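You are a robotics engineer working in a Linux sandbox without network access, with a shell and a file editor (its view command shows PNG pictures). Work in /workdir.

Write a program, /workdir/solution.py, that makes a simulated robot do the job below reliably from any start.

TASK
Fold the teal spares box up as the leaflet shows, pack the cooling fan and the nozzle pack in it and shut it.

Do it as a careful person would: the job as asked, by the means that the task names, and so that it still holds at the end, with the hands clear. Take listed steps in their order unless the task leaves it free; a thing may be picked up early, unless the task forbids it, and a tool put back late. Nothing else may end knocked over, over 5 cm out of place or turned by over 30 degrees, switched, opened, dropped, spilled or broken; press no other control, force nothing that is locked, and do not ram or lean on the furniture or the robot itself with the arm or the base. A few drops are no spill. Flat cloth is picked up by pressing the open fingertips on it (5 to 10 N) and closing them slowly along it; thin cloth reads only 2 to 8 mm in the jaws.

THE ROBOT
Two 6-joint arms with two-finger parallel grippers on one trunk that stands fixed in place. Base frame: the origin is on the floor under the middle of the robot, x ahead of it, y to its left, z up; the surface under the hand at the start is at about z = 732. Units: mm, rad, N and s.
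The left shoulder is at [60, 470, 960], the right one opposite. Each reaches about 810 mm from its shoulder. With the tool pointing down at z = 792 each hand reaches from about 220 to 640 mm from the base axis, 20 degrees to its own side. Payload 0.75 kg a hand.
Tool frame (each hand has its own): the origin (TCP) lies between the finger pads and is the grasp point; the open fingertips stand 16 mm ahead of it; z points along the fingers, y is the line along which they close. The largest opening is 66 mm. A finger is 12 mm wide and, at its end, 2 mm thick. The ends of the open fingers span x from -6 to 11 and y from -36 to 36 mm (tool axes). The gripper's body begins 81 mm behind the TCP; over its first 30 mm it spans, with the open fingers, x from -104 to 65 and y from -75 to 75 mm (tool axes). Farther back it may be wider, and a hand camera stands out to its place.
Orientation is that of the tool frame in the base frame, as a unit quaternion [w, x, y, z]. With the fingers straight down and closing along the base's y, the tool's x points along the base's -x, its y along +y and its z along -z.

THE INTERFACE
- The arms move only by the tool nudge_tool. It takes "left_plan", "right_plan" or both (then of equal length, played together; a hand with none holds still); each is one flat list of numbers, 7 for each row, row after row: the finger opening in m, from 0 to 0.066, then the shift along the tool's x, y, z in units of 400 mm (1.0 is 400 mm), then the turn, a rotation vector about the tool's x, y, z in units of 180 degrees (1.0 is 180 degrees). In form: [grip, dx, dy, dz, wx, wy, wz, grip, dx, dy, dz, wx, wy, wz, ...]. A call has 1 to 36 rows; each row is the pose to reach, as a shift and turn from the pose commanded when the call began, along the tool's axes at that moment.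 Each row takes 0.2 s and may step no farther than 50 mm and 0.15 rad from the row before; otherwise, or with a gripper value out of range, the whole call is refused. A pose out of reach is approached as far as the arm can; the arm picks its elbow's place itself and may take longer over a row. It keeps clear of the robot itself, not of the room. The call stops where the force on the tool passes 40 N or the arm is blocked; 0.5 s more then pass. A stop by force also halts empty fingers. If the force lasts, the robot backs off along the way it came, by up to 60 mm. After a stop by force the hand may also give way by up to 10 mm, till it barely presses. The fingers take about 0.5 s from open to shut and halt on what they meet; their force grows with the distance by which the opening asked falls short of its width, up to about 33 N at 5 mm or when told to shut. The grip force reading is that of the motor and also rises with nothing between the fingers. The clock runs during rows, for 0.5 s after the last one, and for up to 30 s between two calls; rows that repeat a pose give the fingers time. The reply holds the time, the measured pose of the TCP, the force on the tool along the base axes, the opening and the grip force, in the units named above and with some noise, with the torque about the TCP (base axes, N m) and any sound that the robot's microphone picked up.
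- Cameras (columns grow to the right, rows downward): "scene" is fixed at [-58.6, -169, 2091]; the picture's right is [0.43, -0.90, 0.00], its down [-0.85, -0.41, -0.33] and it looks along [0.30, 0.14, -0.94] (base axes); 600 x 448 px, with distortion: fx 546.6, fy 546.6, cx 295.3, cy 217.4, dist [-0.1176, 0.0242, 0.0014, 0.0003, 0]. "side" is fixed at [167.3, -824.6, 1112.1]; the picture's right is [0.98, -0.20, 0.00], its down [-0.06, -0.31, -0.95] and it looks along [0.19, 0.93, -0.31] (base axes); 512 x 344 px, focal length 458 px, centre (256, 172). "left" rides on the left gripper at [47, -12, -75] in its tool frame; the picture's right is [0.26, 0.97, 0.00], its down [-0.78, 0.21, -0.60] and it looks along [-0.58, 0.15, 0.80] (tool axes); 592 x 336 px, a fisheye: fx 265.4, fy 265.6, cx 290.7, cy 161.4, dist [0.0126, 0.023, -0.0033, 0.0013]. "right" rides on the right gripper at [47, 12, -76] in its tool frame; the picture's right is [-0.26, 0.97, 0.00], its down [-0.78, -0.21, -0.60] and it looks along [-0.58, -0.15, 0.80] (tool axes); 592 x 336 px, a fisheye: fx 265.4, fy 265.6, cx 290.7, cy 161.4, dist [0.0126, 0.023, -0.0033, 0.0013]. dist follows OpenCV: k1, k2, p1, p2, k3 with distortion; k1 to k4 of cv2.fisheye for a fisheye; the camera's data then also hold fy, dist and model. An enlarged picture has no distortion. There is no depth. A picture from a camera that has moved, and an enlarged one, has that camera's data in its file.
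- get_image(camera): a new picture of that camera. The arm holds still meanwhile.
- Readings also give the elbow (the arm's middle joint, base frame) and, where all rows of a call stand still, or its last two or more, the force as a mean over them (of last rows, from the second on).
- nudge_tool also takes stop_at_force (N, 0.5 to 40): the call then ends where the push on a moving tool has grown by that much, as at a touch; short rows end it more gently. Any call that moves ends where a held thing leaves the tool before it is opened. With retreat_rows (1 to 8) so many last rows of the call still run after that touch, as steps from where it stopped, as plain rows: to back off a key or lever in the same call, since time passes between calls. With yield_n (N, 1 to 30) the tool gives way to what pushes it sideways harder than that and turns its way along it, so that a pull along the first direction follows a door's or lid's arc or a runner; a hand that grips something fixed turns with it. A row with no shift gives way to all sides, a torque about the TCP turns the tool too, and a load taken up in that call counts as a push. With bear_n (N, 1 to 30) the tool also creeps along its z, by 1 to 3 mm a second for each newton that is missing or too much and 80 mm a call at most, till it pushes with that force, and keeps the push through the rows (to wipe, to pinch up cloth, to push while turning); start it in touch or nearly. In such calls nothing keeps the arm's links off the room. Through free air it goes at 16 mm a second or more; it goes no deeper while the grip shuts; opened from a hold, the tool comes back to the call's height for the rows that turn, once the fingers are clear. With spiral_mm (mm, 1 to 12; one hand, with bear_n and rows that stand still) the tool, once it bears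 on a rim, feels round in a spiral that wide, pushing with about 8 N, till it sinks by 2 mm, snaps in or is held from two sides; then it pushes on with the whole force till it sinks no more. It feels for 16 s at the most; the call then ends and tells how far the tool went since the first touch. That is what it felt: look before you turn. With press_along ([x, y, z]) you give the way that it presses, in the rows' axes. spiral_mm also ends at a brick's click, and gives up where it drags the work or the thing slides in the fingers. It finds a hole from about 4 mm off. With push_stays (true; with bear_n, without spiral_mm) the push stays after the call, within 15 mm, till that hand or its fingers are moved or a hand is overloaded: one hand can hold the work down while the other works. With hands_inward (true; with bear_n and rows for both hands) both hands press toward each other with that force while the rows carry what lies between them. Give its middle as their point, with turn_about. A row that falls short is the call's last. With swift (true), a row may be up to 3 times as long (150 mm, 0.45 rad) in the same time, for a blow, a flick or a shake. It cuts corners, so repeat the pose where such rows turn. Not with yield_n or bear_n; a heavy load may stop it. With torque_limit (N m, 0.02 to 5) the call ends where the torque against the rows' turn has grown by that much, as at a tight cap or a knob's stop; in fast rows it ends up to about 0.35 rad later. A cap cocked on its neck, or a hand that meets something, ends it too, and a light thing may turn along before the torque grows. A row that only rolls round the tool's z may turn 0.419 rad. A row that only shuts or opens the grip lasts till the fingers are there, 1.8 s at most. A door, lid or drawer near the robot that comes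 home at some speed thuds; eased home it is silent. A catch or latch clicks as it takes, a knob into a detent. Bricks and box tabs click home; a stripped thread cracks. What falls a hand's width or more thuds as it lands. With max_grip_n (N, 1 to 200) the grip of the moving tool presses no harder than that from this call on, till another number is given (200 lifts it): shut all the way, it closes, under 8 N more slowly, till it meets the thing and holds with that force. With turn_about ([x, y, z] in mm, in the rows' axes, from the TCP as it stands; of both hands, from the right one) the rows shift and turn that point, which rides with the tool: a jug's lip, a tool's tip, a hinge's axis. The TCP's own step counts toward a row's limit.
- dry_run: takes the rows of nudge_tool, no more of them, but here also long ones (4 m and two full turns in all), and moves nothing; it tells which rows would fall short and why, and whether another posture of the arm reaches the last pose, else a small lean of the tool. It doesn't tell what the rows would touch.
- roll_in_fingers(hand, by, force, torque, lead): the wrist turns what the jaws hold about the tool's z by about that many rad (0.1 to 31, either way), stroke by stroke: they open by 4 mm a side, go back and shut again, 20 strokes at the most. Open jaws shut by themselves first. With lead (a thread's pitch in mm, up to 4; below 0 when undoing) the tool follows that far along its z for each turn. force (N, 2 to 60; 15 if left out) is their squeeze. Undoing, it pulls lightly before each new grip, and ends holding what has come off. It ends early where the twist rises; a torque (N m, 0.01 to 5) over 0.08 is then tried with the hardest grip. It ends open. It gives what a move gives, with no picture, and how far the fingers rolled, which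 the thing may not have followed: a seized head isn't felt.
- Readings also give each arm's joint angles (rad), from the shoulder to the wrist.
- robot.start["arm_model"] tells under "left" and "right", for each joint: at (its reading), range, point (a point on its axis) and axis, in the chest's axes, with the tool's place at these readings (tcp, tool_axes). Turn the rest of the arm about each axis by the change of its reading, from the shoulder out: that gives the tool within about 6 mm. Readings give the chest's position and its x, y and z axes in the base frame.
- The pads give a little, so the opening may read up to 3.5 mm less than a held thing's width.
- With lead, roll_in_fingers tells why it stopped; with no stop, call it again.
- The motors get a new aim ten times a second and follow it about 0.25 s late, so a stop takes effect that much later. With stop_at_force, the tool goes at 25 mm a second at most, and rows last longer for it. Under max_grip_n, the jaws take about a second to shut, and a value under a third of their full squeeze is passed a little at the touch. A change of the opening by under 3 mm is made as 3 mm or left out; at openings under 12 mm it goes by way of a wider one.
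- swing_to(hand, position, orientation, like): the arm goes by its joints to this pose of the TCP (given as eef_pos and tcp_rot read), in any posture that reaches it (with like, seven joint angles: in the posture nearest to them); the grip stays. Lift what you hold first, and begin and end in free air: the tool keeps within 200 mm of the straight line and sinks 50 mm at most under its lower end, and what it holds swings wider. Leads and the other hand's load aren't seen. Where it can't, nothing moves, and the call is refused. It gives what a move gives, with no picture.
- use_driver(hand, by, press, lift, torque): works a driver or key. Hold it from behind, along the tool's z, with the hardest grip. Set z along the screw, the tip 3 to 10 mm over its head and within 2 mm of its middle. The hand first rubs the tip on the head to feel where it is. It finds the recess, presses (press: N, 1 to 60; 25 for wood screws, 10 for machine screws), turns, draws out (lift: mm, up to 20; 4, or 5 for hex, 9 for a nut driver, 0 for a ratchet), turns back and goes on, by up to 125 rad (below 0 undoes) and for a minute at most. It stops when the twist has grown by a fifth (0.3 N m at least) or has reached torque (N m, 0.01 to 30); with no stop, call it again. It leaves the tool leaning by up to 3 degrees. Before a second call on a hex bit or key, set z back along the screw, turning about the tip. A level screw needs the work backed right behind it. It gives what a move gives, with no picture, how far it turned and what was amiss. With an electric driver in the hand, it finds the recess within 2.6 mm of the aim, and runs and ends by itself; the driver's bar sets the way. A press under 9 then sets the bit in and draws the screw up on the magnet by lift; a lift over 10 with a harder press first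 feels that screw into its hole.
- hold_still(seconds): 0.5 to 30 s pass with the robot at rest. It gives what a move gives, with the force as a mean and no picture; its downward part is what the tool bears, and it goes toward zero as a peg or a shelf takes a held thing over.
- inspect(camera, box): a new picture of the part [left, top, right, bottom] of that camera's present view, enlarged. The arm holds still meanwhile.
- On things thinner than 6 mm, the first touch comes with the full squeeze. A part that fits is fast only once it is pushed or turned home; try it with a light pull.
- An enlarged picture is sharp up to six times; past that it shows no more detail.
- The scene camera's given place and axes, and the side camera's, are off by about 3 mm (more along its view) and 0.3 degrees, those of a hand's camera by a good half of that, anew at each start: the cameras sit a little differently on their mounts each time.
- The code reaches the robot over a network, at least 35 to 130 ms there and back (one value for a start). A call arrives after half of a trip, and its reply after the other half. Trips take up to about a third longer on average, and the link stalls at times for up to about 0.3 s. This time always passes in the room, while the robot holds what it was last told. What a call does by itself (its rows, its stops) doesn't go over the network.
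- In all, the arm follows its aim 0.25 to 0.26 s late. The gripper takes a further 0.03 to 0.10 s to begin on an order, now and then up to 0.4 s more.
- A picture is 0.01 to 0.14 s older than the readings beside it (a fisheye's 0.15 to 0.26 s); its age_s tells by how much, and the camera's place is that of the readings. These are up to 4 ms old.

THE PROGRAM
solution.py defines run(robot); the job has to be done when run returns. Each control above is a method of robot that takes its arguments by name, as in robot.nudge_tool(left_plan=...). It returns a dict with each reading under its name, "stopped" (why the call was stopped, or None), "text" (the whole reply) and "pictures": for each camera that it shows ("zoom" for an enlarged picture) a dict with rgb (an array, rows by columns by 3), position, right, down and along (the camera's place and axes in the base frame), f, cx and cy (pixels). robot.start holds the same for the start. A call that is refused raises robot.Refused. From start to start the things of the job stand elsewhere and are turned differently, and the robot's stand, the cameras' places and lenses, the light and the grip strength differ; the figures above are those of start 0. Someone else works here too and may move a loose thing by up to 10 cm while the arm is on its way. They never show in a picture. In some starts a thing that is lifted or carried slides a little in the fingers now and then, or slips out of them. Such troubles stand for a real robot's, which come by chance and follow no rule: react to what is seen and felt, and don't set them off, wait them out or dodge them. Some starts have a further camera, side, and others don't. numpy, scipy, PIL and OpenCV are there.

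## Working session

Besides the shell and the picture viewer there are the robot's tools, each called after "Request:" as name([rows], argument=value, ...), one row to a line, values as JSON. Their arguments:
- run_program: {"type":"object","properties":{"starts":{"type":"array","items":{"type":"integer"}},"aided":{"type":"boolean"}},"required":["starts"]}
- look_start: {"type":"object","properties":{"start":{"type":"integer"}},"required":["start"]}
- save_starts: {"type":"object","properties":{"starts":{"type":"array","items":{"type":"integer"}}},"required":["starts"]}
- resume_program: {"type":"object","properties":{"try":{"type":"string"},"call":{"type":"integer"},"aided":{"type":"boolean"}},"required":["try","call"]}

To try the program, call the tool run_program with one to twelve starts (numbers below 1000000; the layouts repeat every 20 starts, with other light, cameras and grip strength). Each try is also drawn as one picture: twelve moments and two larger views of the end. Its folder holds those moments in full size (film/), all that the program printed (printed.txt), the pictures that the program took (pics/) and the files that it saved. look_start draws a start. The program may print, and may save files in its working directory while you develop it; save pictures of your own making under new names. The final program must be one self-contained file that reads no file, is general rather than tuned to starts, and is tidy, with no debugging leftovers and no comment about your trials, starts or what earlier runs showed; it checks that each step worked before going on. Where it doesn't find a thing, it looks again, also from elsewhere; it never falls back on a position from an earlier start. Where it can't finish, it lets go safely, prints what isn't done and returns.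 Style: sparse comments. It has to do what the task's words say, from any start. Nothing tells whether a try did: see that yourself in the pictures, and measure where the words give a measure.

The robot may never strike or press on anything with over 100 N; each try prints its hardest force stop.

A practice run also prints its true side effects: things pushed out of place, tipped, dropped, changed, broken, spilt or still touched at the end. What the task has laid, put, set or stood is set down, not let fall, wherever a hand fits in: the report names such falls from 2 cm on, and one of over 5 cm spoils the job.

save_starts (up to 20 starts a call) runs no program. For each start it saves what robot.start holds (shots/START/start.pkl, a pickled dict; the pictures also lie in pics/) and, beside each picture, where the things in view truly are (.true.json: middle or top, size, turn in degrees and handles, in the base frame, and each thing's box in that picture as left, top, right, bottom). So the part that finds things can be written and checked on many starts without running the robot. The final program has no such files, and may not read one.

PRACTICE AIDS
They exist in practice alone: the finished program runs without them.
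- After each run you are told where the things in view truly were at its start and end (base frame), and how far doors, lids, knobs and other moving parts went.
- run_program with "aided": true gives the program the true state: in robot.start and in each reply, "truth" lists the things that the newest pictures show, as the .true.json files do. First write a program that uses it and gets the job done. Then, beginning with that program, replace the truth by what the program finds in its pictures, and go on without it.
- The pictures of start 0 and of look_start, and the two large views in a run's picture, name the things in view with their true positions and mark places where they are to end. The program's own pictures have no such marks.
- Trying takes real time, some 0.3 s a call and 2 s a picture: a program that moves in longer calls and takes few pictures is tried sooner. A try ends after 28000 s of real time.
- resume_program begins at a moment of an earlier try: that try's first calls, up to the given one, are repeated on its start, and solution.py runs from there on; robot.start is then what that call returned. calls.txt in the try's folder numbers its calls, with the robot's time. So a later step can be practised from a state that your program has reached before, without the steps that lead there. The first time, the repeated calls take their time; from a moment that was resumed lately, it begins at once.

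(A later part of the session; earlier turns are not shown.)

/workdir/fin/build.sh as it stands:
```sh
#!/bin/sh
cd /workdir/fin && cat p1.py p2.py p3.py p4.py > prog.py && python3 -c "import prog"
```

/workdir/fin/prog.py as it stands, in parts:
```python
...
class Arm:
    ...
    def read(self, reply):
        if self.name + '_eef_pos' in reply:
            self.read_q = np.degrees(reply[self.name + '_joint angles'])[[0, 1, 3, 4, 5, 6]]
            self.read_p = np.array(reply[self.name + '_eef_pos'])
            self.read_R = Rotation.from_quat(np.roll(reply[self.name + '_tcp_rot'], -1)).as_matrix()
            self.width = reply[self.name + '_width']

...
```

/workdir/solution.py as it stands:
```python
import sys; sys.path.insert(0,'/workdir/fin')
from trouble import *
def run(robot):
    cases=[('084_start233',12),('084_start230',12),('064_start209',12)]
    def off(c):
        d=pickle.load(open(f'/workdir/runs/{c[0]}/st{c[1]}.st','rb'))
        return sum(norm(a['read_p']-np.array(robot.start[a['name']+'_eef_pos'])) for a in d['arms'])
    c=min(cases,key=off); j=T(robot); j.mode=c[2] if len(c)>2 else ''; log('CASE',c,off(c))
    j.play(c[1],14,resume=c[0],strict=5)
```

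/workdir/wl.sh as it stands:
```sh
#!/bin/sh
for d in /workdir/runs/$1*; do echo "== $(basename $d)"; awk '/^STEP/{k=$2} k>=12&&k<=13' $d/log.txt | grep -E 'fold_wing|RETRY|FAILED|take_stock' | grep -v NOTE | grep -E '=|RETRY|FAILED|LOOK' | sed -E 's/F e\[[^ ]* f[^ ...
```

```bash
cd /workdir; ./wl.sh 089_start209 | cut -c1-200; (cd fin && ./build.sh); cp fin/prog.py solution.py; cp solution.py tmp/solution_090.py; python -c "import ast;ast.parse(open('solution.py').read())"; wc -l solution.py
```

```text
== 089_start209
   284 fold_wing:1282 [402.2  -2.  184. ]  bw=37 lid=7 nw=101 B* e[0,1,-2] f[5,2,4] w2
   286 fold_wing:1284 [402.   -1.3 183.9]  bw=40 nw=57 B* e[-1,0,1] f[-4,-2,-1] w30
   287 fold_wing:1285 [402.   -1.3 183.9]  lid=0 B* e[1,1,-4] f[3,2,2] w56
   288 fold_wing:1286 [402.   -1.  184.1]  nw=139 B* e[5,0,-4] f[6,2,2] w32
   290 fold_wing:1288 [402.8  -0.3 184.8]  flap=-1 nw=159 B* e[6,1,-6] f[8,5,5] w19
   292 fold_wing:1290 [403.5  -0.2 185.1]  nw=94 B* e[1,-1,0] f[-4,-2,-3] w58
LOOK 297 carry_out:1545/take_stock:841 [405.6  -0.3 184.6] sup 0.89 moved 5.5 cpu 1.1 {'nw': 95} ERR [ 1.5  1.9 -0.2] {'
   306 fold_wing:1282 [403.7  -0.9 184.7]  fw=100 B* e[0,0,-1] f[-7,-3,-2] w2
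   308 fold_wing:1284 [403.   -0.7 184.6]  fw=56 B* e[-1,0,0] f[-5,-1,-2] w30
   310 fold_wing:1286 [402.6  -0.4 184.4]  fw=135 B* e[-3,2,2] f[-7,-1,-2] w34
   312 fold_wing:1288 [402.6  -0.4 184.3]  fw=157 B* e[-3,2,1] f[-8,-1,-1] w20
   314 fold_wing:1290 [402.6  -0.5 184.2]  bw=38 fw=92 B* e[0,-1,-2] f[-5,-1,-2] w58
LOOK 319 carry_out:1545/take_stock:841 [405.4  -0.2 183.8] sup 0.90 moved 4.3 cpu 0.9 {'fw': 92} ERR [ 1.3  1.8 -0.2] {'
1581 solution.py
```

Request:
run_program(starts=[240,241,242,243,244,245,246,247,248,249])

```text
start 240: the program ran to its end; ended at 887 s after 421 calls; force stops 0; side effects: none; picture: runs/090_start240/film.png
truly, at the start (base frame, mm): teal spares box middle [380.0, 132.0, 733.0], turned -21.0 degrees; cooling fan middle [591.0, 404.0, 742.0], turned -98.0 degrees; teal spares box inside top [380.0, 134.0, 735.0], turned -21.0 degrees; nozzle pack middle [360.0, -296.0, 741.0], turned -132.0 degrees; teal spares box inner wall middle [324.0, -15.0, 733.0], turned to -0.0 degrees (shut 90.0, open 0.0); teal spares box wall top middle [334.0, 12.0, 733.0], turned to -0.0 degrees (shut 90.0, open 0.0); teal spares box front wall middle [345.0, 40.0, 733.0], turned to -0.0 degrees (shut 90.0, open 0.0); teal spares box right front ear middle [451.0, 1.0, 733.0], turned to -0.0 degrees (shut 90.0, open 0.0); teal spares box lid middle [447.0, 311.0, 733.0], turned to 0.0 degrees (shut 90.0, open 0.0); teal spares box lid flap middle [478.0, 394.0, 733.0], turned to 0.0 degrees (shut 90.0, open 0.0); teal spares box right lid wing middle [544.0, 278.0, 733.0], turned to 0.0 degrees (shut 90.0, open 0.0); teal spares box left lid wing middle [353.0, 350.0, 733.0], turned to 0.0 degrees (shut 90.0, open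 0.0); teal spares box left front ear middle [239.0, 81.0, 733.0], turned to -0.0 degrees (shut 90.0, open 0.0); teal spares box back wall middle [414.0, 224.0, 733.0], turned to -0.0 degrees (shut 90.0, open 0.0); teal spares box right side middle [485.0, 92.0, 733.0], turned to -0.0 degrees (shut 90.0, open 0.0); teal spares box right back ear middle [520.0, 184.0, 733.0], turned to 0.0 degrees (shut 90.0, open 0.0)
truly, at the end (base frame, mm): teal spares box middle [408.0, -12.0, 733.0], turned -4.0 degrees; cooling fan middle [373.0, 7.0, 745.0], turned -90.0 degrees; teal spares box inside top [408.0, -10.0, 735.0], turned -4.0 degrees; nozzle pack middle [430.0, -20.0, 744.0], turned 180.0 degrees; teal spares box left front ear middle [345.0, -76.0, 760.0], turned to 89.6 degrees (shut 90.0, open 0.0); teal spares box left back ear middle [355.0, 59.0, 760.0], turned to 92.2 degrees (shut 90.0, open 0.0); teal spares box left side middle [321.0, -5.0, 760.0], turned to 89.3 degrees (shut 90.0, open 0.0); teal spares box left lid wing middle [328.0, -2.0, 766.0], turned to 94.9 degrees (shut 90.0, open 0.0); teal spares box wall top middle [403.0, -80.0, 787.0], turned to 86.5 degrees (shut 90.0, open 0.0); teal spares box front wall middle [403.0, -83.0, 760.0], turned to 89.5 degrees (shut 90.0, open 0.0); teal spares box inner wall middle [403.0, -76.0, 761.0], turned to 92.7 degrees (shut 90.0, open 0.0); teal spares box lid flap middle [403.0, -72.0, 764.0], turned to 87.5 degrees (shut 90.0, open 0.0); stepper driver middle [390.0, -405.0, 752.0], turned -90.0 degrees; teal spares box back wall middle [413.0, 61.0, 760.0], turned to 87.9 degrees (shut 90.0, open 0.0); teal spares box lid middle [408.0, -5.0, 786.0], turned to 92.3 degrees (shut 90.0,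 open 0.0); stepper driver middle [390.0, -460.0, 752.0], turned 0.0 degrees
truly, parts that move: teal spares box inner wall turns from 90 (shut) to 0 (open) degrees: -0 at the start, -0 to 118.7 on the way, 92.7 at the end; teal spares box wall top turns from 90 (shut) to 0 (open) degrees: -0 at the start, -0 to 88.6 on the way, 86.5 at the end; teal spares box front wall turns from 90 (shut) to 0 (open) degrees: -0 at the start, -0.1 to 91.3 on the way, 89.5 at the end; teal spares box right front ear turns from 90 (shut) to 0 (open) degrees: -0 at the start, -7 to 162 on the way, 89.6 at the end; teal spares box lid turns from 90 (shut) to 0 (open) degrees: 0 at the start, -2 to 92.3 on the way, 92.3 at the end; teal spares box lid flap turns from 90 (shut) to 0 (open) degrees: 0 at the start, -10.4 to 118.4 on the way, 87.5 at the end; teal spares box right lid wing turns from 90 (shut) to 0 (open) degrees: 0 at the start, 0 to 157.9 on the way, 92.2 at the end; teal spares box left lid wing turns from 90 (shut) to 0 (open) degrees: 0 at the start, -0.6 to 160.1 on the way, 94.9 at the end
The box is folded, packed and shut.

start 241: the program ran to its end; ended at 878 s after 413 calls; force stops 0; side effects: none; picture: runs/090_start241/film.png
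truly, at the start (base frame, mm): teal spares box middle [420.0, 202.0, 733.0], turned 160.0 degrees; cooling fan middle [477.0, 435.0, 742.0], turned 96.0 degrees; teal spares box inside top [420.0, 200.0, 735.0], turned 160.0 degrees; nozzle pack middle [483.0, -178.0, 741.0], turned -175.0 degrees; teal spares box lid flap middle [325.0, -61.0, 733.0], turned to 0.0 degrees (shut 90.0, open 0.0); teal spares box right lid wing middle [258.0, 54.0, 733.0], turned to 0.0 degrees (shut 90.0, open 0.0); teal spares box lid middle [355.0, 22.0, 733.0], turned to -0.0 degrees (shut 90.0, open 0.0); teal spares box left lid wing middle [450.0, -16.0, 733.0], turned to 0.0 degrees (shut 90.0, open 0.0); teal spares box back wall middle [387.0, 109.0, 733.0], turned to -0.0 degrees (shut 90.0, open 0.0); teal spares box right back ear middle [281.0, 148.0, 733.0], turned to 0.0 degrees (shut 90.0, open 0.0); teal spares box left back ear middle [493.0, 71.0, 733.0], turned to 0.0 degrees (shut 90.0, open 0.0); teal spares box right side middle [314.0, 240.0, 733.0], turned to -0.0 degrees (shut 90.0, open 0.0); teal spares box right front ear middle [347.0, 332.0, 733.0], turned to -0.0 degrees (shut 90.0, open 0.0); teal spares box inner wall middle [474.0, 350.0, 733.0], turned to -0.0 degrees (shut 90.0, open 0.0); teal spares box wall top middle [464.0, 322.0, 733.0], turned to -0.0 degrees (shut 90.0, open 0.0); teal spares box front wall middle [454.0, 294.0, 733.0], turned to -0.0 degrees (shut 90.0, open 0.0)
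truly, at the end (base frame, mm): teal spares box middle [400.0, 14.0, 733.0], turned -175.0 degrees; cooling fan middle [422.0, 25.0, 745.0], turned 91.0 degrees; teal spares box inside top [400.0, 13.0, 735.0], turned -175.0 degrees; nozzle pack middle [362.0, -4.0, 744.0], turned -180.0 degrees; teal spares box right front ear middle [337.0, 78.0, 760.0], turned to 89.6 degrees (shut 90.0, open 0.0); teal spares box right side middle [314.0, 7.0, 760.0], turned to 89.3 degrees (shut 90.0, open 0.0); teal spares box right back ear middle [349.0, -58.0, 760.0], turned to 90.2 degrees (shut 90.0, open 0.0); teal spares box right lid wing middle [320.0, 3.0, 766.0], turned to 93.8 degrees (shut 90.0, open 0.0); teal spares box wall top middle [394.0, 83.0, 787.0], turned to 86.9 degrees (shut 90.0, open 0.0); teal spares box front wall middle [394.0, 86.0, 760.0], turned to 89.5 degrees (shut 90.0, open 0.0); teal spares box inner wall middle [395.0, 79.0, 761.0], turned to 92.4 degrees (shut 90.0, open 0.0); teal spares box lid flap middle [395.0, 74.0, 764.0], turned to 87.3 degrees (shut 90.0, open 0.0); teal spares box back wall middle [407.0, -58.0, 760.0], turned to 87.7 degrees (shut 90.0, open 0.0); teal spares box lid middle [401.0, 7.0, 786.0], turned to 92.4 degrees (shut 90.0, open 0.0); stepper driver middle [440.0, -355.0, 752.0], turned -90.0 degrees
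truly, parts that move: teal spares box lid flap turns from 90 (shut) to 0 (open) degrees: 0 at the start, -9.7 to 114.9 on the way, 87.3 at the end; teal spares box right lid wing turns from 90 (shut) to 0 (open) degrees: 0 at the start, -0.5 to 158.7 on the way, 93.8 at the end; teal spares box lid turns from 90 (shut) to 0 (open) degrees: -0 at the start, -1.7 to 92.4 on the way, 92.4 at the end; teal spares box left lid wing turns from 90 (shut) to 0 (open) degrees: 0 at the start, 0 to 158.7 on the way, 93.7 at the end; teal spares box back wall turns from 90 (shut) to 0 (open) degrees: -0 at the start, -0.6 to 90.6 on the way, 87.7 at the end; teal spares box right back ear turns from 90 (shut) to 0 (open) degrees: 0 at the start, -14.1 to 161.1 on the way, 90.2 at the end; teal spares box left back ear turns from 90 (shut) to 0 (open) degrees: 0 at the start, -7.4 to 160.3 on the way, 90.9 at the end; teal spares box right side turns from 90 (shut) to 0 (open) degrees: -0 at the start, -0 to 141.5 on the way, 89.3 at the end
Could not make room for the blank beside the nozzle pack: the nozzle pack is not in the grip.
The box is folded, packed and shut.

start 242: the program ran to its end; ended at 928 s after 446 calls; force stops 0; side effects: none; picture: runs/090_start242/film.png
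truly, at the start (base frame, mm): teal spares box middle [429.0, 133.0, 733.0], turned -169.0 degrees; cooling fan middle [371.0, 354.0, 742.0], turned -167.0 degrees; teal spares box inside top [429.0, 131.0, 735.0], turned -169.0 degrees; nozzle pack middle [579.0, -296.0, 741.0], turned 151.0 degrees; teal spares box right lid wing middle [366.0, -78.0, 733.0], turned to 0.0 degrees (shut 90.0, open 0.0); teal spares box right back ear middle [336.0, 15.0, 733.0], turned to 0.0 degrees (shut 90.0, open 0.0); teal spares box inner wall middle [398.0, 287.0, 733.0], turned to -0.0 degrees (shut 90.0, open 0.0); teal spares box wall top middle [404.0, 258.0, 733.0], turned to -0.0 degrees (shut 90.0, open 0.0); teal spares box lid middle [465.0, -55.0, 733.0], turned to 0.0 degrees (shut 90.0, open 0.0); teal spares box front wall middle [410.0, 229.0, 733.0], turned to -0.0 degrees (shut 90.0, open 0.0); teal spares box back wall middle [447.0, 36.0, 733.0], turned to -0.0 degrees (shut 90.0, open 0.0); teal spares box left front ear middle [521.0, 250.0, 733.0], turned to -0.0 degrees (shut 90.0, open 0.0); teal spares box lid flap middle [482.0, -142.0, 733.0], turned to 0.0 degrees (shut 90.0, open 0.0); teal spares box right side middle [317.0, 111.0, 733.0], turned to -0.0 degrees (shut 90.0, open 0.0); teal spares box right front ear middle [299.0, 207.0, 733.0], turned to -0.0 degrees (shut 90.0, open 0.0); teal spares box left lid wing middle [566.0, -39.0, 733.0], turned to 0.0 degrees (shut 90.0, open 0.0)
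truly, at the end (base frame, mm): teal spares box middle [404.0, 27.0, 733.0], turned -175.0 degrees; cooling fan middle [427.0, 36.0, 745.0], turned -88.0 degrees; teal spares box inside top [404.0, 25.0, 735.0], turned -175.0 degrees; nozzle pack middle [367.0, 5.0, 744.0], turned -179.0 degrees; teal spares box right front ear middle [341.0, 90.0, 760.0], turned to 89.6 degrees (shut 90.0, open 0.0); teal spares box right side middle [317.0, 20.0, 760.0], turned to 89.3 degrees (shut 90.0, open 0.0); teal spares box right lid wing middle [324.0, 16.0, 766.0], turned to 94.0 degrees (shut 90.0, open 0.0); teal spares box right back ear middle [352.0, -46.0, 760.0], turned to 89.6 degrees (shut 90.0, open 0.0); teal spares box wall top middle [398.0, 95.0, 787.0], turned to 86.8 degrees (shut 90.0, open 0.0); teal spares box front wall middle [398.0, 98.0, 760.0], turned to 89.5 degrees (shut 90.0, open 0.0); teal spares box lid flap middle [399.0, 87.0, 764.0], turned to 87.3 degrees (shut 90.0, open 0.0); teal spares box inner wall middle [399.0, 91.0, 761.0], turned to 92.4 degrees (shut 90.0, open 0.0); teal spares box lid middle [404.0, 20.0, 786.0], turned to 92.4 degrees (shut 90.0, open 0.0); teal spares box back wall middle [410.0, -46.0, 760.0], turned to 87.6 degrees (shut 90.0, open 0.0)
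truly, parts that move: teal spares box right lid wing turns from 90 (shut) to 0 (open) degrees: 0 at the start, 0 to 158.6 on the way, 94 at the end; teal spares box right back ear turns from 90 (shut) to 0 (open) degrees: 0 at the start, -5.3 to 161.4 on the way, 89.6 at the end; teal spares box inner wall turns from 90 (shut) to 0 (open) degrees: -0 at the start, -0 to 110.4 on the way, 92.4 at the end; teal spares box wall top turns from 90 (shut) to 0 (open) degrees: -0 at the start, -0 to 96.8 on the way, 86.8 at the end; teal spares box lid turns from 90 (shut) to 0 (open) degrees: 0 at the start, -1 to 92.4 on the way, 92.4 at the end; teal spares box front wall turns from 90 (shut) to 0 (open) degrees: -0 at the start, -0.1 to 91.4 on the way, 89.5 at the end; teal spares box back wall turns from 90 (shut) to 0 (open) degrees: -0 at the start, -1.9 to 90.6 on the way, 87.6 at the end; teal spares box left front ear turns from 90 (shut) to 0 (open) degrees: -0 at the start, -7.6 to 160.7 on the way, 89.6 at the end
Could not lock the inner wall: the front wall is at 52 degrees.
The box is folded, packed and shut.

start 243: the program ran to its end; ended at 1010 s after 499 calls; force stops 0; side effects: none; picture: runs/090_start243/film.png
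truly, at the start (base frame, mm): teal spares box middle [358.0, 30.0, 733.0], turned -150.0 degrees; cooling fan middle [471.0, 310.0, 742.0], turned -88.0 degrees; teal spares box inside top [359.0, 28.0, 735.0], turned -150.0 degrees; nozzle pack middle [316.0, -356.0, 741.0], turned -140.0 degrees; teal spares box left front ear middle [408.0, 170.0, 733.0], turned to -0.0 degrees (shut 90.0, open 0.0); teal spares box left side middle [457.0, 86.0, 733.0], turned to -0.0 degrees (shut 90.0, open 0.0); teal spares box inner wall middle [280.0, 166.0, 733.0], turned to -0.0 degrees (shut 90.0, open 0.0); teal spares box wall top middle [295.0, 141.0, 733.0], turned to -0.0 degrees (shut 90.0, open 0.0); teal spares box front wall middle [310.0, 115.0, 733.0], turned to -0.0 degrees (shut 90.0, open 0.0); teal spares box right back ear middle [309.0, -111.0, 733.0], turned to 0.0 degrees (shut 90.0, open 0.0); teal spares box right side middle [260.0, -27.0, 733.0], turned to -0.0 degrees (shut 90.0, open 0.0); teal spares box left back ear middle [505.0, 1.0, 733.0], turned to 0.0 degrees (shut 90.0, open 0.0); teal spares box right lid wing middle [366.0, -190.0, 733.0], turned to 0.0 degrees (shut 90.0, open 0.0); teal spares box back wall middle [407.0, -56.0, 733.0], turned to -0.0 degrees (shut 90.0, open 0.0); teal spares box right front ear middle [212.0, 58.0, 733.0], turned to -0.0 degrees (shut 90.0, open 0.0); teal spares box lid middle [453.0, -137.0, 733.0], turned to -0.0 degrees (shut 90.0, open 0.0)
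truly, at the end (base frame, mm): teal spares box middle [414.0, 0.0, 733.0], turned -178.0 degrees; cooling fan middle [437.0, 9.0, 745.0], turned -89.0 degrees; teal spares box inside top [414.0, -2.0, 735.0], turned -178.0 degrees; nozzle pack middle [370.0, -14.0, 744.0], turned 90.0 degrees; teal spares box right front ear middle [354.0, 66.0, 760.0], turned to 89.6 degrees (shut 90.0, open 0.0); teal spares box right back ear middle [359.0, -71.0, 760.0], turned to 89.5 degrees (shut 90.0, open 0.0); teal spares box right lid wing middle [332.0, -7.0, 766.0], turned to 91.1 degrees (shut 90.0, open 0.0); teal spares box right side middle [327.0, -3.0, 760.0], turned to 89.6 degrees (shut 90.0, open 0.0); teal spares box wall top middle [411.0, 68.0, 787.0], turned to 85.1 degrees (shut 90.0, open 0.0); teal spares box front wall middle [411.0, 72.0, 760.0], turned to 89.5 degrees (shut 90.0, open 0.0); teal spares box inner wall middle [411.0, 65.0, 761.0], turned to 95.4 degrees (shut 90.0, open 0.0); teal spares box lid flap middle [412.0, 60.0, 764.0], turned to 85.8 degrees (shut 90.0, open 0.0); teal spares box back wall middle [416.0, -73.0, 760.0], turned to 87.6 degrees (shut 90.0, open 0.0); teal spares box lid middle [414.0, -7.0, 786.0], turned to 92.6 degrees (shut 90.0, open 0.0); stepper driver middle [390.0, -455.0, 752.0], turned -90.0 degrees
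truly, parts that move: teal spares box left front ear turns from 90 (shut) to 0 (open) degrees: -0 at the start, -9.8 to 172 on the way, 89.6 at the end; teal spares box left side turns from 90 (shut) to 0 (open) degrees: -0 at the start, -0 to 139.4 on the way, 90.9 at the end; teal spares box inner wall turns from 90 (shut) to 0 (open) degrees: -0 at the start, -0 to 117.6 on the way, 95.4 at the end; teal spares box wall top turns from 90 (shut) to 0 (open) degrees: -0 at the start, -0 to 86.3 on the way, 85.1 at the end; teal spares box front wall turns from 90 (shut) to 0 (open) degrees: -0 at the start, -0.1 to 91.4 on the way, 89.5 at the end; teal spares box right back ear turns from 90 (shut) to 0 (open) degrees: 0 at the start, -11.8 to 163.1 on the way, 89.5 at the end; teal spares box right side turns from 90 (shut) to 0 (open) degrees: -0 at the start, -0 to 140.4 on the way, 89.6 at the end; teal spares box left back ear turns from 90 (shut) to 0 (open) degrees: 0 at the start, -9.7 to 164.6 on the way, 89.7 at the end
Could not fold the far wing: the far wing is at 56 degrees.
Could not fold the far wing: the far wing is at 57 degrees.
Could not pack the nozzle pack: the nozzle pack is not in the grip.
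The box is folded, packed and shut.

start 244: the program ran to its end; ended at 881 s after 412 calls; force stops 0; side effects: none; picture: runs/090_start244/film.png
truly, at the start (base frame, mm): teal spares box middle [427.0, 192.0, 733.0], turned 153.0 degrees; cooling fan middle [377.0, 451.0, 742.0], turned 96.0 degrees; teal spares box inside top [426.0, 191.0, 735.0], turned 153.0 degrees; nozzle pack middle [418.0, -183.0, 741.0], turned 45.0 degrees; teal spares box lid middle [340.0, 22.0, 733.0], turned to -0.0 degrees (shut 90.0, open 0.0); teal spares box lid flap middle [300.0, -56.0, 733.0], turned to 0.0 degrees (shut 90.0, open 0.0); teal spares box right lid wing middle [248.0, 66.0, 733.0], turned to 0.0 degrees (shut 90.0, open 0.0); teal spares box back wall middle [382.0, 105.0, 733.0], turned to -0.0 degrees (shut 90.0, open 0.0); teal spares box left lid wing middle [429.0, -27.0, 733.0], turned to 0.0 degrees (shut 90.0, open 0.0); teal spares box right back ear middle [282.0, 157.0, 733.0], turned to 0.0 degrees (shut 90.0, open 0.0); teal spares box left back ear middle [483.0, 54.0, 733.0], turned to 0.0 degrees (shut 90.0, open 0.0); teal spares box right side middle [327.0, 244.0, 733.0], turned to -0.0 degrees (shut 90.0, open 0.0); teal spares box right front ear middle [371.0, 331.0, 733.0], turned to -0.0 degrees (shut 90.0, open 0.0); teal spares box inner wall middle [499.0, 333.0, 733.0], turned to -0.0 degrees (shut 90.0, open 0.0); teal spares box wall top middle [486.0, 307.0, 733.0], turned to -0.0 degrees (shut 90.0, open 0.0); teal spares box left side middle [528.0, 141.0, 733.0], turned to -0.0 degrees (shut 90.0, open 0.0)
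truly, at the end (base frame, mm): teal spares box middle [407.0, 20.0, 733.0], turned -174.0 degrees; cooling fan middle [427.0, 32.0, 745.0], turned -179.0 degrees; teal spares box inside top [407.0, 19.0, 735.0], turned -174.0 degrees; nozzle pack middle [365.0, 2.0, 744.0], turned -89.0 degrees; teal spares box right front ear middle [342.0, 82.0, 760.0], turned to 89.6 degrees (shut 90.0, open 0.0); teal spares box right side middle [320.0, 11.0, 760.0], turned to 89.3 degrees (shut 90.0, open 0.0); teal spares box right back ear middle [356.0, -52.0, 760.0], turned to 93.7 degrees (shut 90.0, open 0.0); teal spares box right lid wing middle [326.0, 8.0, 766.0], turned to 92.7 degrees (shut 90.0, open 0.0); teal spares box wall top middle [400.0, 88.0, 787.0], turned to 86.5 degrees (shut 90.0, open 0.0); stepper driver middle [390.0, -355.0, 752.0], turned -90.0 degrees; teal spares box front wall middle [399.0, 92.0, 760.0], turned to 89.5 degrees (shut 90.0, open 0.0); teal spares box inner wall middle [400.0, 85.0, 761.0], turned to 92.7 degrees (shut 90.0, open 0.0); teal spares box lid flap middle [400.0, 80.0, 764.0], turned to 87.7 degrees (shut 90.0, open 0.0); stepper driver middle [390.0, -410.0, 752.0], turned 0.0 degrees; teal spares box back wall middle [414.0, -52.0, 760.0], turned to 88.1 degrees (shut 90.0, open 0.0); teal spares box lid middle [407.0, 14.0, 786.0], turned to 92.1 degrees (shut 90.0, open 0.0)
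truly, parts that move: teal spares box lid turns from 90 (shut) to 0 (open) degrees: -0 at the start, -1.2 to 92.1 on the way, 92.1 at the end; teal spares box lid flap turns from 90 (shut) to 0 (open) degrees: 0 at the start, -9.8 to 118.1 on the way, 87.7 at the end; teal spares box right lid wing turns from 90 (shut) to 0 (open) degrees: 0 at the start, -0.3 to 158 on the way, 92.7 at the end; teal spares box back wall turns from 90 (shut) to 0 (open) degrees: -0 at the start, -1 to 90.6 on the way, 88.1 at the end; teal spares box left lid wing turns from 90 (shut) to 0 (open) degrees: 0 at the start, 0 to 159.6 on the way, 94.5 at the end; teal spares box right back ear turns from 90 (shut) to 0 (open) degrees: 0 at the start, -11 to 161.3 on the way, 93.7 at the end; teal spares box left back ear turns from 90 (shut) to 0 (open) degrees: 0 at the start, -10 to 161 on the way, 94.6 at the end; teal spares box right side turns from 90 (shut) to 0 (open) degrees: -0 at the start, -0 to 140 on the way, 89.3 at the end
Could not pack the cooling fan: the cooling fan is not in the grip.
The box is folded, packed and shut.

start 245: the program ran to its end; ended at 848 s after 415 calls; force stops 0; side effects: none; picture: runs/090_start245/film.png
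truly, at the start (base frame, mm): teal spares box middle [450.0, 42.0, 733.0], turned -6.0 degrees; cooling fan middle [367.0, 396.0, 742.0], turned -39.0 degrees; teal spares box inside top [451.0, 43.0, 735.0], turned -6.0 degrees; nozzle pack middle [548.0, -338.0, 741.0], turned -62.0 degrees; teal spares box left lid wing middle [368.0, 245.0, 733.0], turned to 0.0 degrees (shut 90.0, open 0.0); teal spares box left back ear middle [348.0, 150.0, 733.0], turned to 0.0 degrees (shut 90.0, open 0.0); teal spares box lid middle [469.0, 232.0, 733.0], turned to 0.0 degrees (shut 90.0, open 0.0); teal spares box back wall middle [460.0, 140.0, 733.0], turned to -0.0 degrees (shut 90.0, open 0.0); teal spares box left front ear middle [328.0, -44.0, 733.0], turned to -0.0 degrees (shut 90.0, open 0.0); teal spares box wall top middle [438.0, -86.0, 733.0], turned to -0.0 degrees (shut 90.0, open 0.0); teal spares box inner wall middle [435.0, -115.0, 733.0], turned to -0.0 degrees (shut 90.0, open 0.0); teal spares box front wall middle [441.0, -56.0, 733.0], turned to -0.0 degrees (shut 90.0, open 0.0); teal spares box lid flap middle [478.0, 320.0, 733.0], turned to 0.0 degrees (shut 90.0, open 0.0); teal spares box left side middle [338.0, 53.0, 733.0], turned to -0.0 degrees (shut 90.0, open 0.0); teal spares box right lid wing middle [571.0, 225.0, 733.0], turned to 0.0 degrees (shut 90.0, open 0.0); teal spares box right back ear middle [572.0, 128.0, 733.0], turned to 0.0 degrees (shut 90.0, open 0.0)
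truly, at the end (base frame, mm): teal spares box middle [404.0, -17.0, 733.0], turned -5.0 degrees; cooling fan middle [368.0, 2.0, 745.0], turned 0.0 degrees; teal spares box inside top [404.0, -15.0, 735.0], turned -5.0 degrees; nozzle pack middle [420.0, -27.0, 744.0], turned -180.0 degrees; teal spares box left front ear middle [340.0, -80.0, 760.0], turned to 89.6 degrees (shut 90.0, open 0.0); teal spares box left side middle [317.0, -9.0, 760.0], turned to 89.3 degrees (shut 90.0, open 0.0); teal spares box left back ear middle [353.0, 56.0, 760.0], turned to 90.5 degrees (shut 90.0, open 0.0); teal spares box left lid wing middle [324.0, -6.0, 766.0], turned to 94.6 degrees (shut 90.0, open 0.0); teal spares box wall top middle [397.0, -85.0, 787.0], turned to 84.2 degrees (shut 90.0, open 0.0); teal spares box front wall middle [397.0, -89.0, 760.0], turned to 89.5 degrees (shut 90.0, open 0.0); teal spares box inner wall middle [398.0, -82.0, 761.0], turned to 95.0 degrees (shut 90.0, open 0.0); teal spares box lid flap middle [398.0, -77.0, 764.0], turned to 87.2 degrees (shut 90.0, open 0.0); teal spares box back wall middle [411.0, 55.0, 760.0], turned to 87.7 degrees (shut 90.0, open 0.0); teal spares box lid middle [405.0, -10.0, 786.0], turned to 92.5 degrees (shut 90.0, open 0.0)
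truly, parts that move: teal spares box left lid wing turns from 90 (shut) to 0 (open) degrees: 0 at the start, -0.3 to 159.8 on the way, 94.6 at the end; teal spares box left back ear turns from 90 (shut) to 0 (open) degrees: 0 at the start, -18.4 to 160.9 on the way, 90.5 at the end; teal spares box lid turns from 90 (shut) to 0 (open) degrees: 0 at the start, -2.9 to 92.7 on the way, 92.5 at the end; teal spares box back wall turns from 90 (shut) to 0 (open) degrees: -0 at the start, -1.2 to 90.7 on the way, 87.7 at the end; teal spares box left front ear turns from 90 (shut) to 0 (open) degrees: -0 at the start, -18.5 to 163.9 on the way, 89.6 at the end; teal spares box wall top turns from 90 (shut) to 0 (open) degrees: -0 at the start, -0 to 86.3 on the way, 84.2 at the end; teal spares box inner wall turns from 90 (shut) to 0 (open) degrees: -0 at the start, -0 to 117.7 on the way, 95 at the end; teal spares box front wall turns from 90 (shut) to 0 (open) degrees: -0 at the start, -0.1 to 91.3 on the way, 89.5 at the end
The box is folded, packed and shut.

start 246: the program ran to its end; ended at 836 s after 400 calls; force stops 0; side effects: none; picture: runs/090_start246/film.png
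truly, at the start (base frame, mm): teal spares box middle [407.0, 112.0, 733.0], turned 146.0 degrees; cooling fan middle [409.0, 360.0, 742.0], turned 99.0 degrees; teal spares box inside top [406.0, 110.0, 735.0], turned 146.0 degrees; nozzle pack middle [479.0, -149.0, 741.0], turned -84.0 degrees; teal spares box left lid wing middle [383.0, -107.0, 733.0], turned to 0.0 degrees (shut 90.0, open 0.0); teal spares box lid middle [300.0, -47.0, 733.0], turned to -0.0 degrees (shut 90.0, open 0.0); teal spares box back wall middle [352.0, 30.0, 733.0], turned to -0.0 degrees (shut 90.0, open 0.0); teal spares box left back ear middle [446.0, -32.0, 733.0], turned to 0.0 degrees (shut 90.0, open 0.0); teal spares box lid flap middle [251.0, -121.0, 733.0], turned to 0.0 degrees (shut 90.0, open 0.0); teal spares box right lid wing middle [214.0, 7.0, 733.0], turned to 0.0 degrees (shut 90.0, open 0.0); teal spares box inner wall middle [495.0, 242.0, 733.0], turned to -0.0 degrees (shut 90.0, open 0.0); teal spares box right front ear middle [367.0, 256.0, 733.0], turned to -0.0 degrees (shut 90.0, open 0.0); teal spares box wall top middle [478.0, 218.0, 733.0], turned to -0.0 degrees (shut 90.0, open 0.0); teal spares box right back ear middle [258.0, 94.0, 733.0], turned to 0.0 degrees (shut 90.0, open 0.0); teal spares box left side middle [501.0, 48.0, 733.0], turned to -0.0 degrees (shut 90.0, open 0.0); teal spares box front wall middle [461.0, 193.0, 733.0], turned to -0.0 degrees (shut 90.0, open 0.0)
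truly, at the end (base frame, mm): teal spares box middle [405.0, 20.0, 733.0], turned -175.0 degrees; cooling fan middle [431.0, 28.0, 745.0], turned 91.0 degrees; teal spares box inside top [405.0, 18.0, 735.0], turned -175.0 degrees; nozzle pack middle [370.0, 1.0, 744.0], turned -177.0 degrees; teal spares box right front ear middle [342.0, 83.0, 760.0], turned to 89.6 degrees (shut 90.0, open 0.0); teal spares box right side middle [319.0, 12.0, 760.0], turned to 89.3 degrees (shut 90.0, open 0.0); teal spares box right lid wing middle [325.0, 9.0, 766.0], turned to 94.9 degrees (shut 90.0, open 0.0); teal spares box right back ear middle [354.0, -52.0, 760.0], turned to 91.3 degrees (shut 90.0, open 0.0); teal spares box wall top middle [399.0, 88.0, 787.0], turned to 88.9 degrees (shut 90.0, open 0.0); teal spares box front wall middle [399.0, 92.0, 760.0], turned to 89.5 degrees (shut 90.0, open 0.0); teal spares box inner wall middle [399.0, 84.0, 760.0], turned to 90.3 degrees (shut 90.0, open 0.0); teal spares box lid flap middle [400.0, 80.0, 764.0], turned to 87.4 degrees (shut 90.0, open 0.0); teal spares box back wall middle [412.0, -52.0, 760.0], turned to 87.8 degrees (shut 90.0, open 0.0); teal spares box lid middle [406.0, 13.0, 786.0], turned to 92.4 degrees (shut 90.0, open 0.0); stepper driver middle [390.0, -455.0, 752.0], turned -90.0 degrees
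truly, parts that move: teal spares box left lid wing turns from 90 (shut) to 0 (open) degrees: 0 at the start, -0.1 to 155.8 on the way, 92.3 at the end; teal spares box lid turns from 90 (shut) to 0 (open) degrees: -0 at the start, -1.3 to 92.4 on the way, 92.4 at the end; teal spares box back wall turns from 90 (shut) to 0 (open) degrees: -0 at the start, -1.2 to 90.6 on the way, 87.8 at the end; teal spares box left back ear turns from 90 (shut) to 0 (open) degrees: 0 at the start, -6.6 to 161.5 on the way, 92.5 at the end; teal spares box lid flap turns from 90 (shut) to 0 (open) degrees: 0 at the start, -10.3 to 127.5 on the way, 87.4 at the end; teal spares box right lid wing turns from 90 (shut) to 0 (open) degrees: 0 at the start, 0 to 160 on the way, 94.9 at the end; teal spares box inner wall turns from 90 (shut) to 0 (open) degrees: -0 at the start, -0 to 110.6 on the way, 90.3 at the end; teal spares box right front ear turns from 90 (shut) to 0 (open) degrees: -0 at the start, -16.4 to 162 on the way, 89.6 at the end
The box is folded, packed and shut.

start 247: the program ran to its end; ended at 859 s after 420 calls; force stops 0; side effects: none; picture: runs/090_start247/film.png
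truly, at the start (base frame, mm): teal spares box middle [398.0, 86.0, 733.0], turned -168.0 degrees; cooling fan middle [388.0, 345.0, 742.0], turned 99.0 degrees; teal spares box inside top [398.0, 84.0, 735.0], turned -168.0 degrees; nozzle pack middle [584.0, -213.0, 741.0], turned -108.0 degrees; teal spares box inner wall middle [366.0, 240.0, 733.0], turned to -0.0 degrees (shut 90.0, open 0.0); teal spares box wall top middle [372.0, 211.0, 733.0], turned to -0.0 degrees (shut 90.0, open 0.0); teal spares box front wall middle [378.0, 182.0, 733.0], turned to -0.0 degrees (shut 90.0, open 0.0); teal spares box right back ear middle [307.0, -33.0, 733.0], turned to 0.0 degrees (shut 90.0, open 0.0); teal spares box right lid wing middle [337.0, -125.0, 733.0], turned to 0.0 degrees (shut 90.0, open 0.0); teal spares box left front ear middle [489.0, 204.0, 733.0], turned to -0.0 degrees (shut 90.0, open 0.0); teal spares box back wall middle [418.0, -11.0, 733.0], turned to -0.0 degrees (shut 90.0, open 0.0); teal spares box lid middle [436.0, -102.0, 733.0], turned to -0.0 degrees (shut 90.0, open 0.0); teal spares box right front ear middle [268.0, 158.0, 733.0], turned to -0.0 degrees (shut 90.0, open 0.0); teal spares box right side middle [287.0, 63.0, 733.0], turned to -0.0 degrees (shut 90.0, open 0.0); teal spares box lid flap middle [454.0, -188.0, 733.0], turned to 0.0 degrees (shut 90.0, open 0.0); teal spares box left side middle [509.0, 108.0, 733.0], turned to -0.0 degrees (shut 90.0, open 0.0)
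truly, at the end (base frame, mm): teal spares box middle [401.0, 10.0, 733.0], turned -175.0 degrees; cooling fan middle [423.0, 20.0, 745.0], turned 90.0 degrees; teal spares box inside top [401.0, 9.0, 735.0], turned -175.0 degrees; nozzle pack middle [362.0, -10.0, 744.0], turned 180.0 degrees; teal spares box right front ear middle [338.0, 74.0, 760.0], turned to 89.6 degrees (shut 90.0, open 0.0); teal spares box right side middle [314.0, 3.0, 760.0], turned to 89.3 degrees (shut 90.0, open 0.0); teal spares box right lid wing middle [320.0, 0.0, 766.0], turned to 92.1 degrees (shut 90.0, open 0.0); teal spares box right back ear middle [349.0, -61.0, 760.0], turned to 92.3 degrees (shut 90.0, open 0.0); teal spares box wall top middle [395.0, 79.0, 787.0], turned to 87.8 degrees (shut 90.0, open 0.0); teal spares box front wall middle [395.0, 82.0, 760.0], turned to 89.5 degrees (shut 90.0, open 0.0); teal spares box inner wall middle [395.0, 75.0, 761.0], turned to 91.4 degrees (shut 90.0, open 0.0); teal spares box lid flap middle [396.0, 70.0, 764.0], turned to 87.7 degrees (shut 90.0, open 0.0); teal spares box back wall middle [407.0, -62.0, 760.0], turned to 87.9 degrees (shut 90.0, open 0.0); teal spares box lid middle [401.0, 4.0, 786.0], turned to 92.1 degrees (shut 90.0, open 0.0)
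truly, parts that move: teal spares box inner wall turns from 90 (shut) to 0 (open) degrees: -0 at the start, -0 to 108.7 on the way, 91.4 at the end; teal spares box wall top turns from 90 (shut) to 0 (open) degrees: -0 at the start, -0 to 89.3 on the way, 87.8 at the end; teal spares box front wall turns from 90 (shut) to 0 (open) degrees: -0 at the start, -0.1 to 90.8 on the way, 89.5 at the end; teal spares box right back ear turns from 90 (shut) to 0 (open) degrees: 0 at the start, -11.8 to 161.6 on the way, 92.3 at the end; teal spares box right lid wing turns from 90 (shut) to 0 (open) degrees: 0 at the start, -0.3 to 158.1 on the way, 92.1 at the end; teal spares box left front ear turns from 90 (shut) to 0 (open) degrees: -0 at the start, -11.4 to 162.1 on the way, 89.6 at the end; teal spares box back wall turns from 90 (shut) to 0 (open) degrees: -0 at the start, -1.2 to 90.7 on the way, 87.9 at the end; teal spares box lid turns from 90 (shut) to 0 (open) degrees: -0 at the start, -2.1 to 92.1 on the way, 92.1 at the end
The box is folded, packed and shut.

start 248: the program ran to its end; ended at 837 s after 403 calls; force stops 0; side effects: none; picture: runs/090_start248/film.png
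truly, at the start (base frame, mm): teal spares box middle [469.0, 98.0, 733.0], turned 166.0 degrees; cooling fan middle [530.0, 335.0, 742.0], turned -164.0 degrees; teal spares box inside top [469.0, 96.0, 735.0], turned 166.0 degrees; nozzle pack middle [487.0, -253.0, 741.0], turned -101.0 degrees; teal spares box right lid wing middle [324.0, -67.0, 733.0], turned to 0.0 degrees (shut 90.0, open 0.0); teal spares box lid middle [424.0, -88.0, 733.0], turned to -0.0 degrees (shut 90.0, open 0.0); teal spares box lid flap middle [404.0, -174.0, 733.0], turned to 0.0 degrees (shut 90.0, open 0.0); teal spares box right back ear middle [336.0, 29.0, 733.0], turned to 0.0 degrees (shut 90.0, open 0.0); teal spares box back wall middle [446.0, 2.0, 733.0], turned to -0.0 degrees (shut 90.0, open 0.0); teal spares box right front ear middle [382.0, 219.0, 733.0], turned to -0.0 degrees (shut 90.0, open 0.0); teal spares box left lid wing middle [523.0, -115.0, 733.0], turned to 0.0 degrees (shut 90.0, open 0.0); teal spares box right side middle [359.0, 124.0, 733.0], turned to -0.0 degrees (shut 90.0, open 0.0); teal spares box front wall middle [492.0, 193.0, 733.0], turned to -0.0 degrees (shut 90.0, open 0.0); teal spares box wall top middle [499.0, 222.0, 733.0], turned to -0.0 degrees (shut 90.0, open 0.0); teal spares box left back ear middle [556.0, -23.0, 733.0], turned to 0.0 degrees (shut 90.0, open 0.0); teal spares box inner wall middle [506.0, 251.0, 733.0], turned to -0.0 degrees (shut 90.0, open 0.0)
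truly, at the end (base frame, mm): teal spares box middle [404.0, 16.0, 733.0], turned -176.0 degrees; cooling fan middle [429.0, 25.0, 745.0], turned -180.0 degrees; teal spares box inside top [404.0, 14.0, 735.0], turned -176.0 degrees; nozzle pack middle [366.0, -4.0, 744.0], turned -180.0 degrees; teal spares box right front ear middle [341.0, 80.0, 760.0], turned to 89.6 degrees (shut 90.0, open 0.0); teal spares box right side middle [317.0, 9.0, 760.0], turned to 89.4 degrees (shut 90.0, open 0.0); teal spares box right lid wing middle [323.0, 6.0, 766.0], turned to 92.3 degrees (shut 90.0, open 0.0); teal spares box right back ear middle [351.0, -56.0, 760.0], turned to 91.5 degrees (shut 90.0, open 0.0); teal spares box wall top middle [399.0, 84.0, 787.0], turned to 89.5 degrees (shut 90.0, open 0.0); teal spares box front wall middle [399.0, 87.0, 760.0], turned to 89.5 degrees (shut 90.0, open 0.0); teal spares box inner wall middle [399.0, 80.0, 760.0], turned to 89.7 degrees (shut 90.0, open 0.0); teal spares box lid flap middle [399.0, 76.0, 763.0], turned to 87.1 degrees (shut 90.0, open 0.0); teal spares box back wall middle [409.0, -57.0, 760.0], turned to 87.8 degrees (shut 90.0, open 0.0); teal spares box lid middle [404.0, 9.0, 786.0], turned to 92.6 degrees (shut 90.0, open 0.0); stepper driver middle [390.0, -455.0, 752.0], turned -90.0 degrees
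truly, parts that move: teal spares box right lid wing turns from 90 (shut) to 0 (open) degrees: 0 at the start, -0.2 to 157.7 on the way, 92.3 at the end; teal spares box lid turns from 90 (shut) to 0 (open) degrees: -0 at the start, -0.7 to 92.6 on the way, 92.6 at the end; teal spares box lid flap turns from 90 (shut) to 0 (open) degrees: 0 at the start, -9.7 to 120.6 on the way, 87.1 at the end; teal spares box right back ear turns from 90 (shut) to 0 (open) degrees: 0 at the start, -8.6 to 161.6 on the way, 91.5 at the end; teal spares box back wall turns from 90 (shut) to 0 (open) degrees: -0 at the start, -1.1 to 90.7 on the way, 87.8 at the end; teal spares box right front ear turns from 90 (shut) to 0 (open) degrees: -0 at the start, -8.6 to 162.3 on the way, 89.6 at the end; teal spares box left lid wing turns from 90 (shut) to 0 (open) degrees: 0 at the start, 0 to 160.2 on the way, 94.4 at the end; teal spares box right side turns from 90 (shut) to 0 (open) degrees: -0 at the start, -0 to 138.8 on the way, 89.4 at the end
The box is folded, packed and shut.

start 249: the program ran to its end; ended at 839 s after 402 calls; force stops 0; side effects: none; picture: runs/090_start249/film.png
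truly, at the start (base frame, mm): teal spares box middle [472.0, 101.0, 733.0], turned 141.0 degrees; cooling fan middle [464.0, 339.0, 742.0], turned 86.0 degrees; teal spares box inside top [471.0, 100.0, 735.0], turned 141.0 degrees; nozzle pack middle [543.0, -302.0, 741.0], turned -29.0 degrees; teal spares box right front ear middle [445.0, 248.0, 733.0], turned to -0.0 degrees (shut 90.0, open 0.0); teal spares box lid flap middle [296.0, -116.0, 733.0], turned to 0.0 degrees (shut 90.0, open 0.0); teal spares box lid middle [352.0, -47.0, 733.0], turned to -0.0 degrees (shut 90.0, open 0.0); teal spares box right lid wing middle [270.0, 14.0, 733.0], turned to 0.0 degrees (shut 90.0, open 0.0); teal spares box right side middle [384.0, 172.0, 733.0], turned to -0.0 degrees (shut 90.0, open 0.0); teal spares box inner wall middle [571.0, 224.0, 733.0], turned to -0.0 degrees (shut 90.0, open 0.0); teal spares box wall top middle [552.0, 201.0, 733.0], turned to -0.0 degrees (shut 90.0, open 0.0); teal spares box front wall middle [533.0, 178.0, 733.0], turned to -0.0 degrees (shut 90.0, open 0.0); teal spares box left lid wing middle [429.0, -114.0, 733.0], turned to 0.0 degrees (shut 90.0, open 0.0); teal spares box back wall middle [410.0, 25.0, 733.0], turned to -0.0 degrees (shut 90.0, open 0.0); teal spares box right back ear middle [323.0, 96.0, 733.0], turned to 0.0 degrees (shut 90.0, open 0.0); teal spares box left back ear middle [499.0, -45.0, 733.0], turned to 0.0 degrees (shut 90.0, open 0.0)
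truly, at the end (base frame, mm): teal spares box middle [404.0, 9.0, 733.0], turned -174.0 degrees; cooling fan middle [425.0, 22.0, 745.0], turned 92.0 degrees; teal spares box inside top [404.0, 8.0, 735.0], turned -174.0 degrees; nozzle pack middle [365.0, -10.0, 744.0], turned 1.0 degrees; teal spares box right front ear middle [340.0, 72.0, 760.0], turned to 89.6 degrees (shut 90.0, open 0.0); teal spares box right back ear middle [354.0, -65.0, 760.0], turned to 89.5 degrees (shut 90.0, open 0.0); teal spares box right lid wing middle [325.0, -3.0, 766.0], turned to 94.0 degrees (shut 90.0, open 0.0); teal spares box right side middle [318.0, 1.0, 760.0], turned to 89.3 degrees (shut 90.0, open 0.0); teal spares box wall top middle [397.0, 78.0, 787.0], turned to 87.5 degrees (shut 90.0, open 0.0); teal spares box front wall middle [397.0, 81.0, 760.0], turned to 89.5 degrees (shut 90.0, open 0.0); teal spares box inner wall middle [398.0, 74.0, 761.0], turned to 91.7 degrees (shut 90.0, open 0.0); teal spares box lid flap middle [398.0, 69.0, 764.0], turned to 87.1 degrees (shut 90.0, open 0.0); teal spares box back wall middle [412.0, -63.0, 760.0], turned to 87.6 degrees (shut 90.0, open 0.0); teal spares box lid middle [405.0, 2.0, 786.0], turned to 92.7 degrees (shut 90.0, open 0.0)
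truly, parts that move: teal spares box right front ear turns from 90 (shut) to 0 (open) degrees: -0 at the start, -17.4 to 166.2 on the way, 89.6 at the end; teal spares box lid flap turns from 90 (shut) to 0 (open) degrees: 0 at the start, -9.9 to 107.5 on the way, 87.1 at the end; teal spares box lid turns from 90 (shut) to 0 (open) degrees: -0 at the start, -2.4 to 92.7 on the way, 92.7 at the end; teal spares box right lid wing turns from 90 (shut) to 0 (open) degrees: 0 at the start, -0.5 to 159.7 on the way, 94 at the end; teal spares box right side turns from 90 (shut) to 0 (open) degrees: -0 at the start, -0.1 to 142.5 on the way, 89.3 at the end; teal spares box inner wall turns from 90 (shut) to 0 (open) degrees: -0 at the start, -0 to 113.8 on the way, 91.7 at the end; teal spares box wall top turns from 90 (shut) to 0 (open) degrees: -0 at the start, -0 to 89.5 on the way, 87.5 at the end; teal spares box front wall turns from 90 (shut) to 0 (open) degrees: -0 at the start, -0.1 to 91.3 on the way, 89.5 at the end
The box is folded, packed and shut.
```

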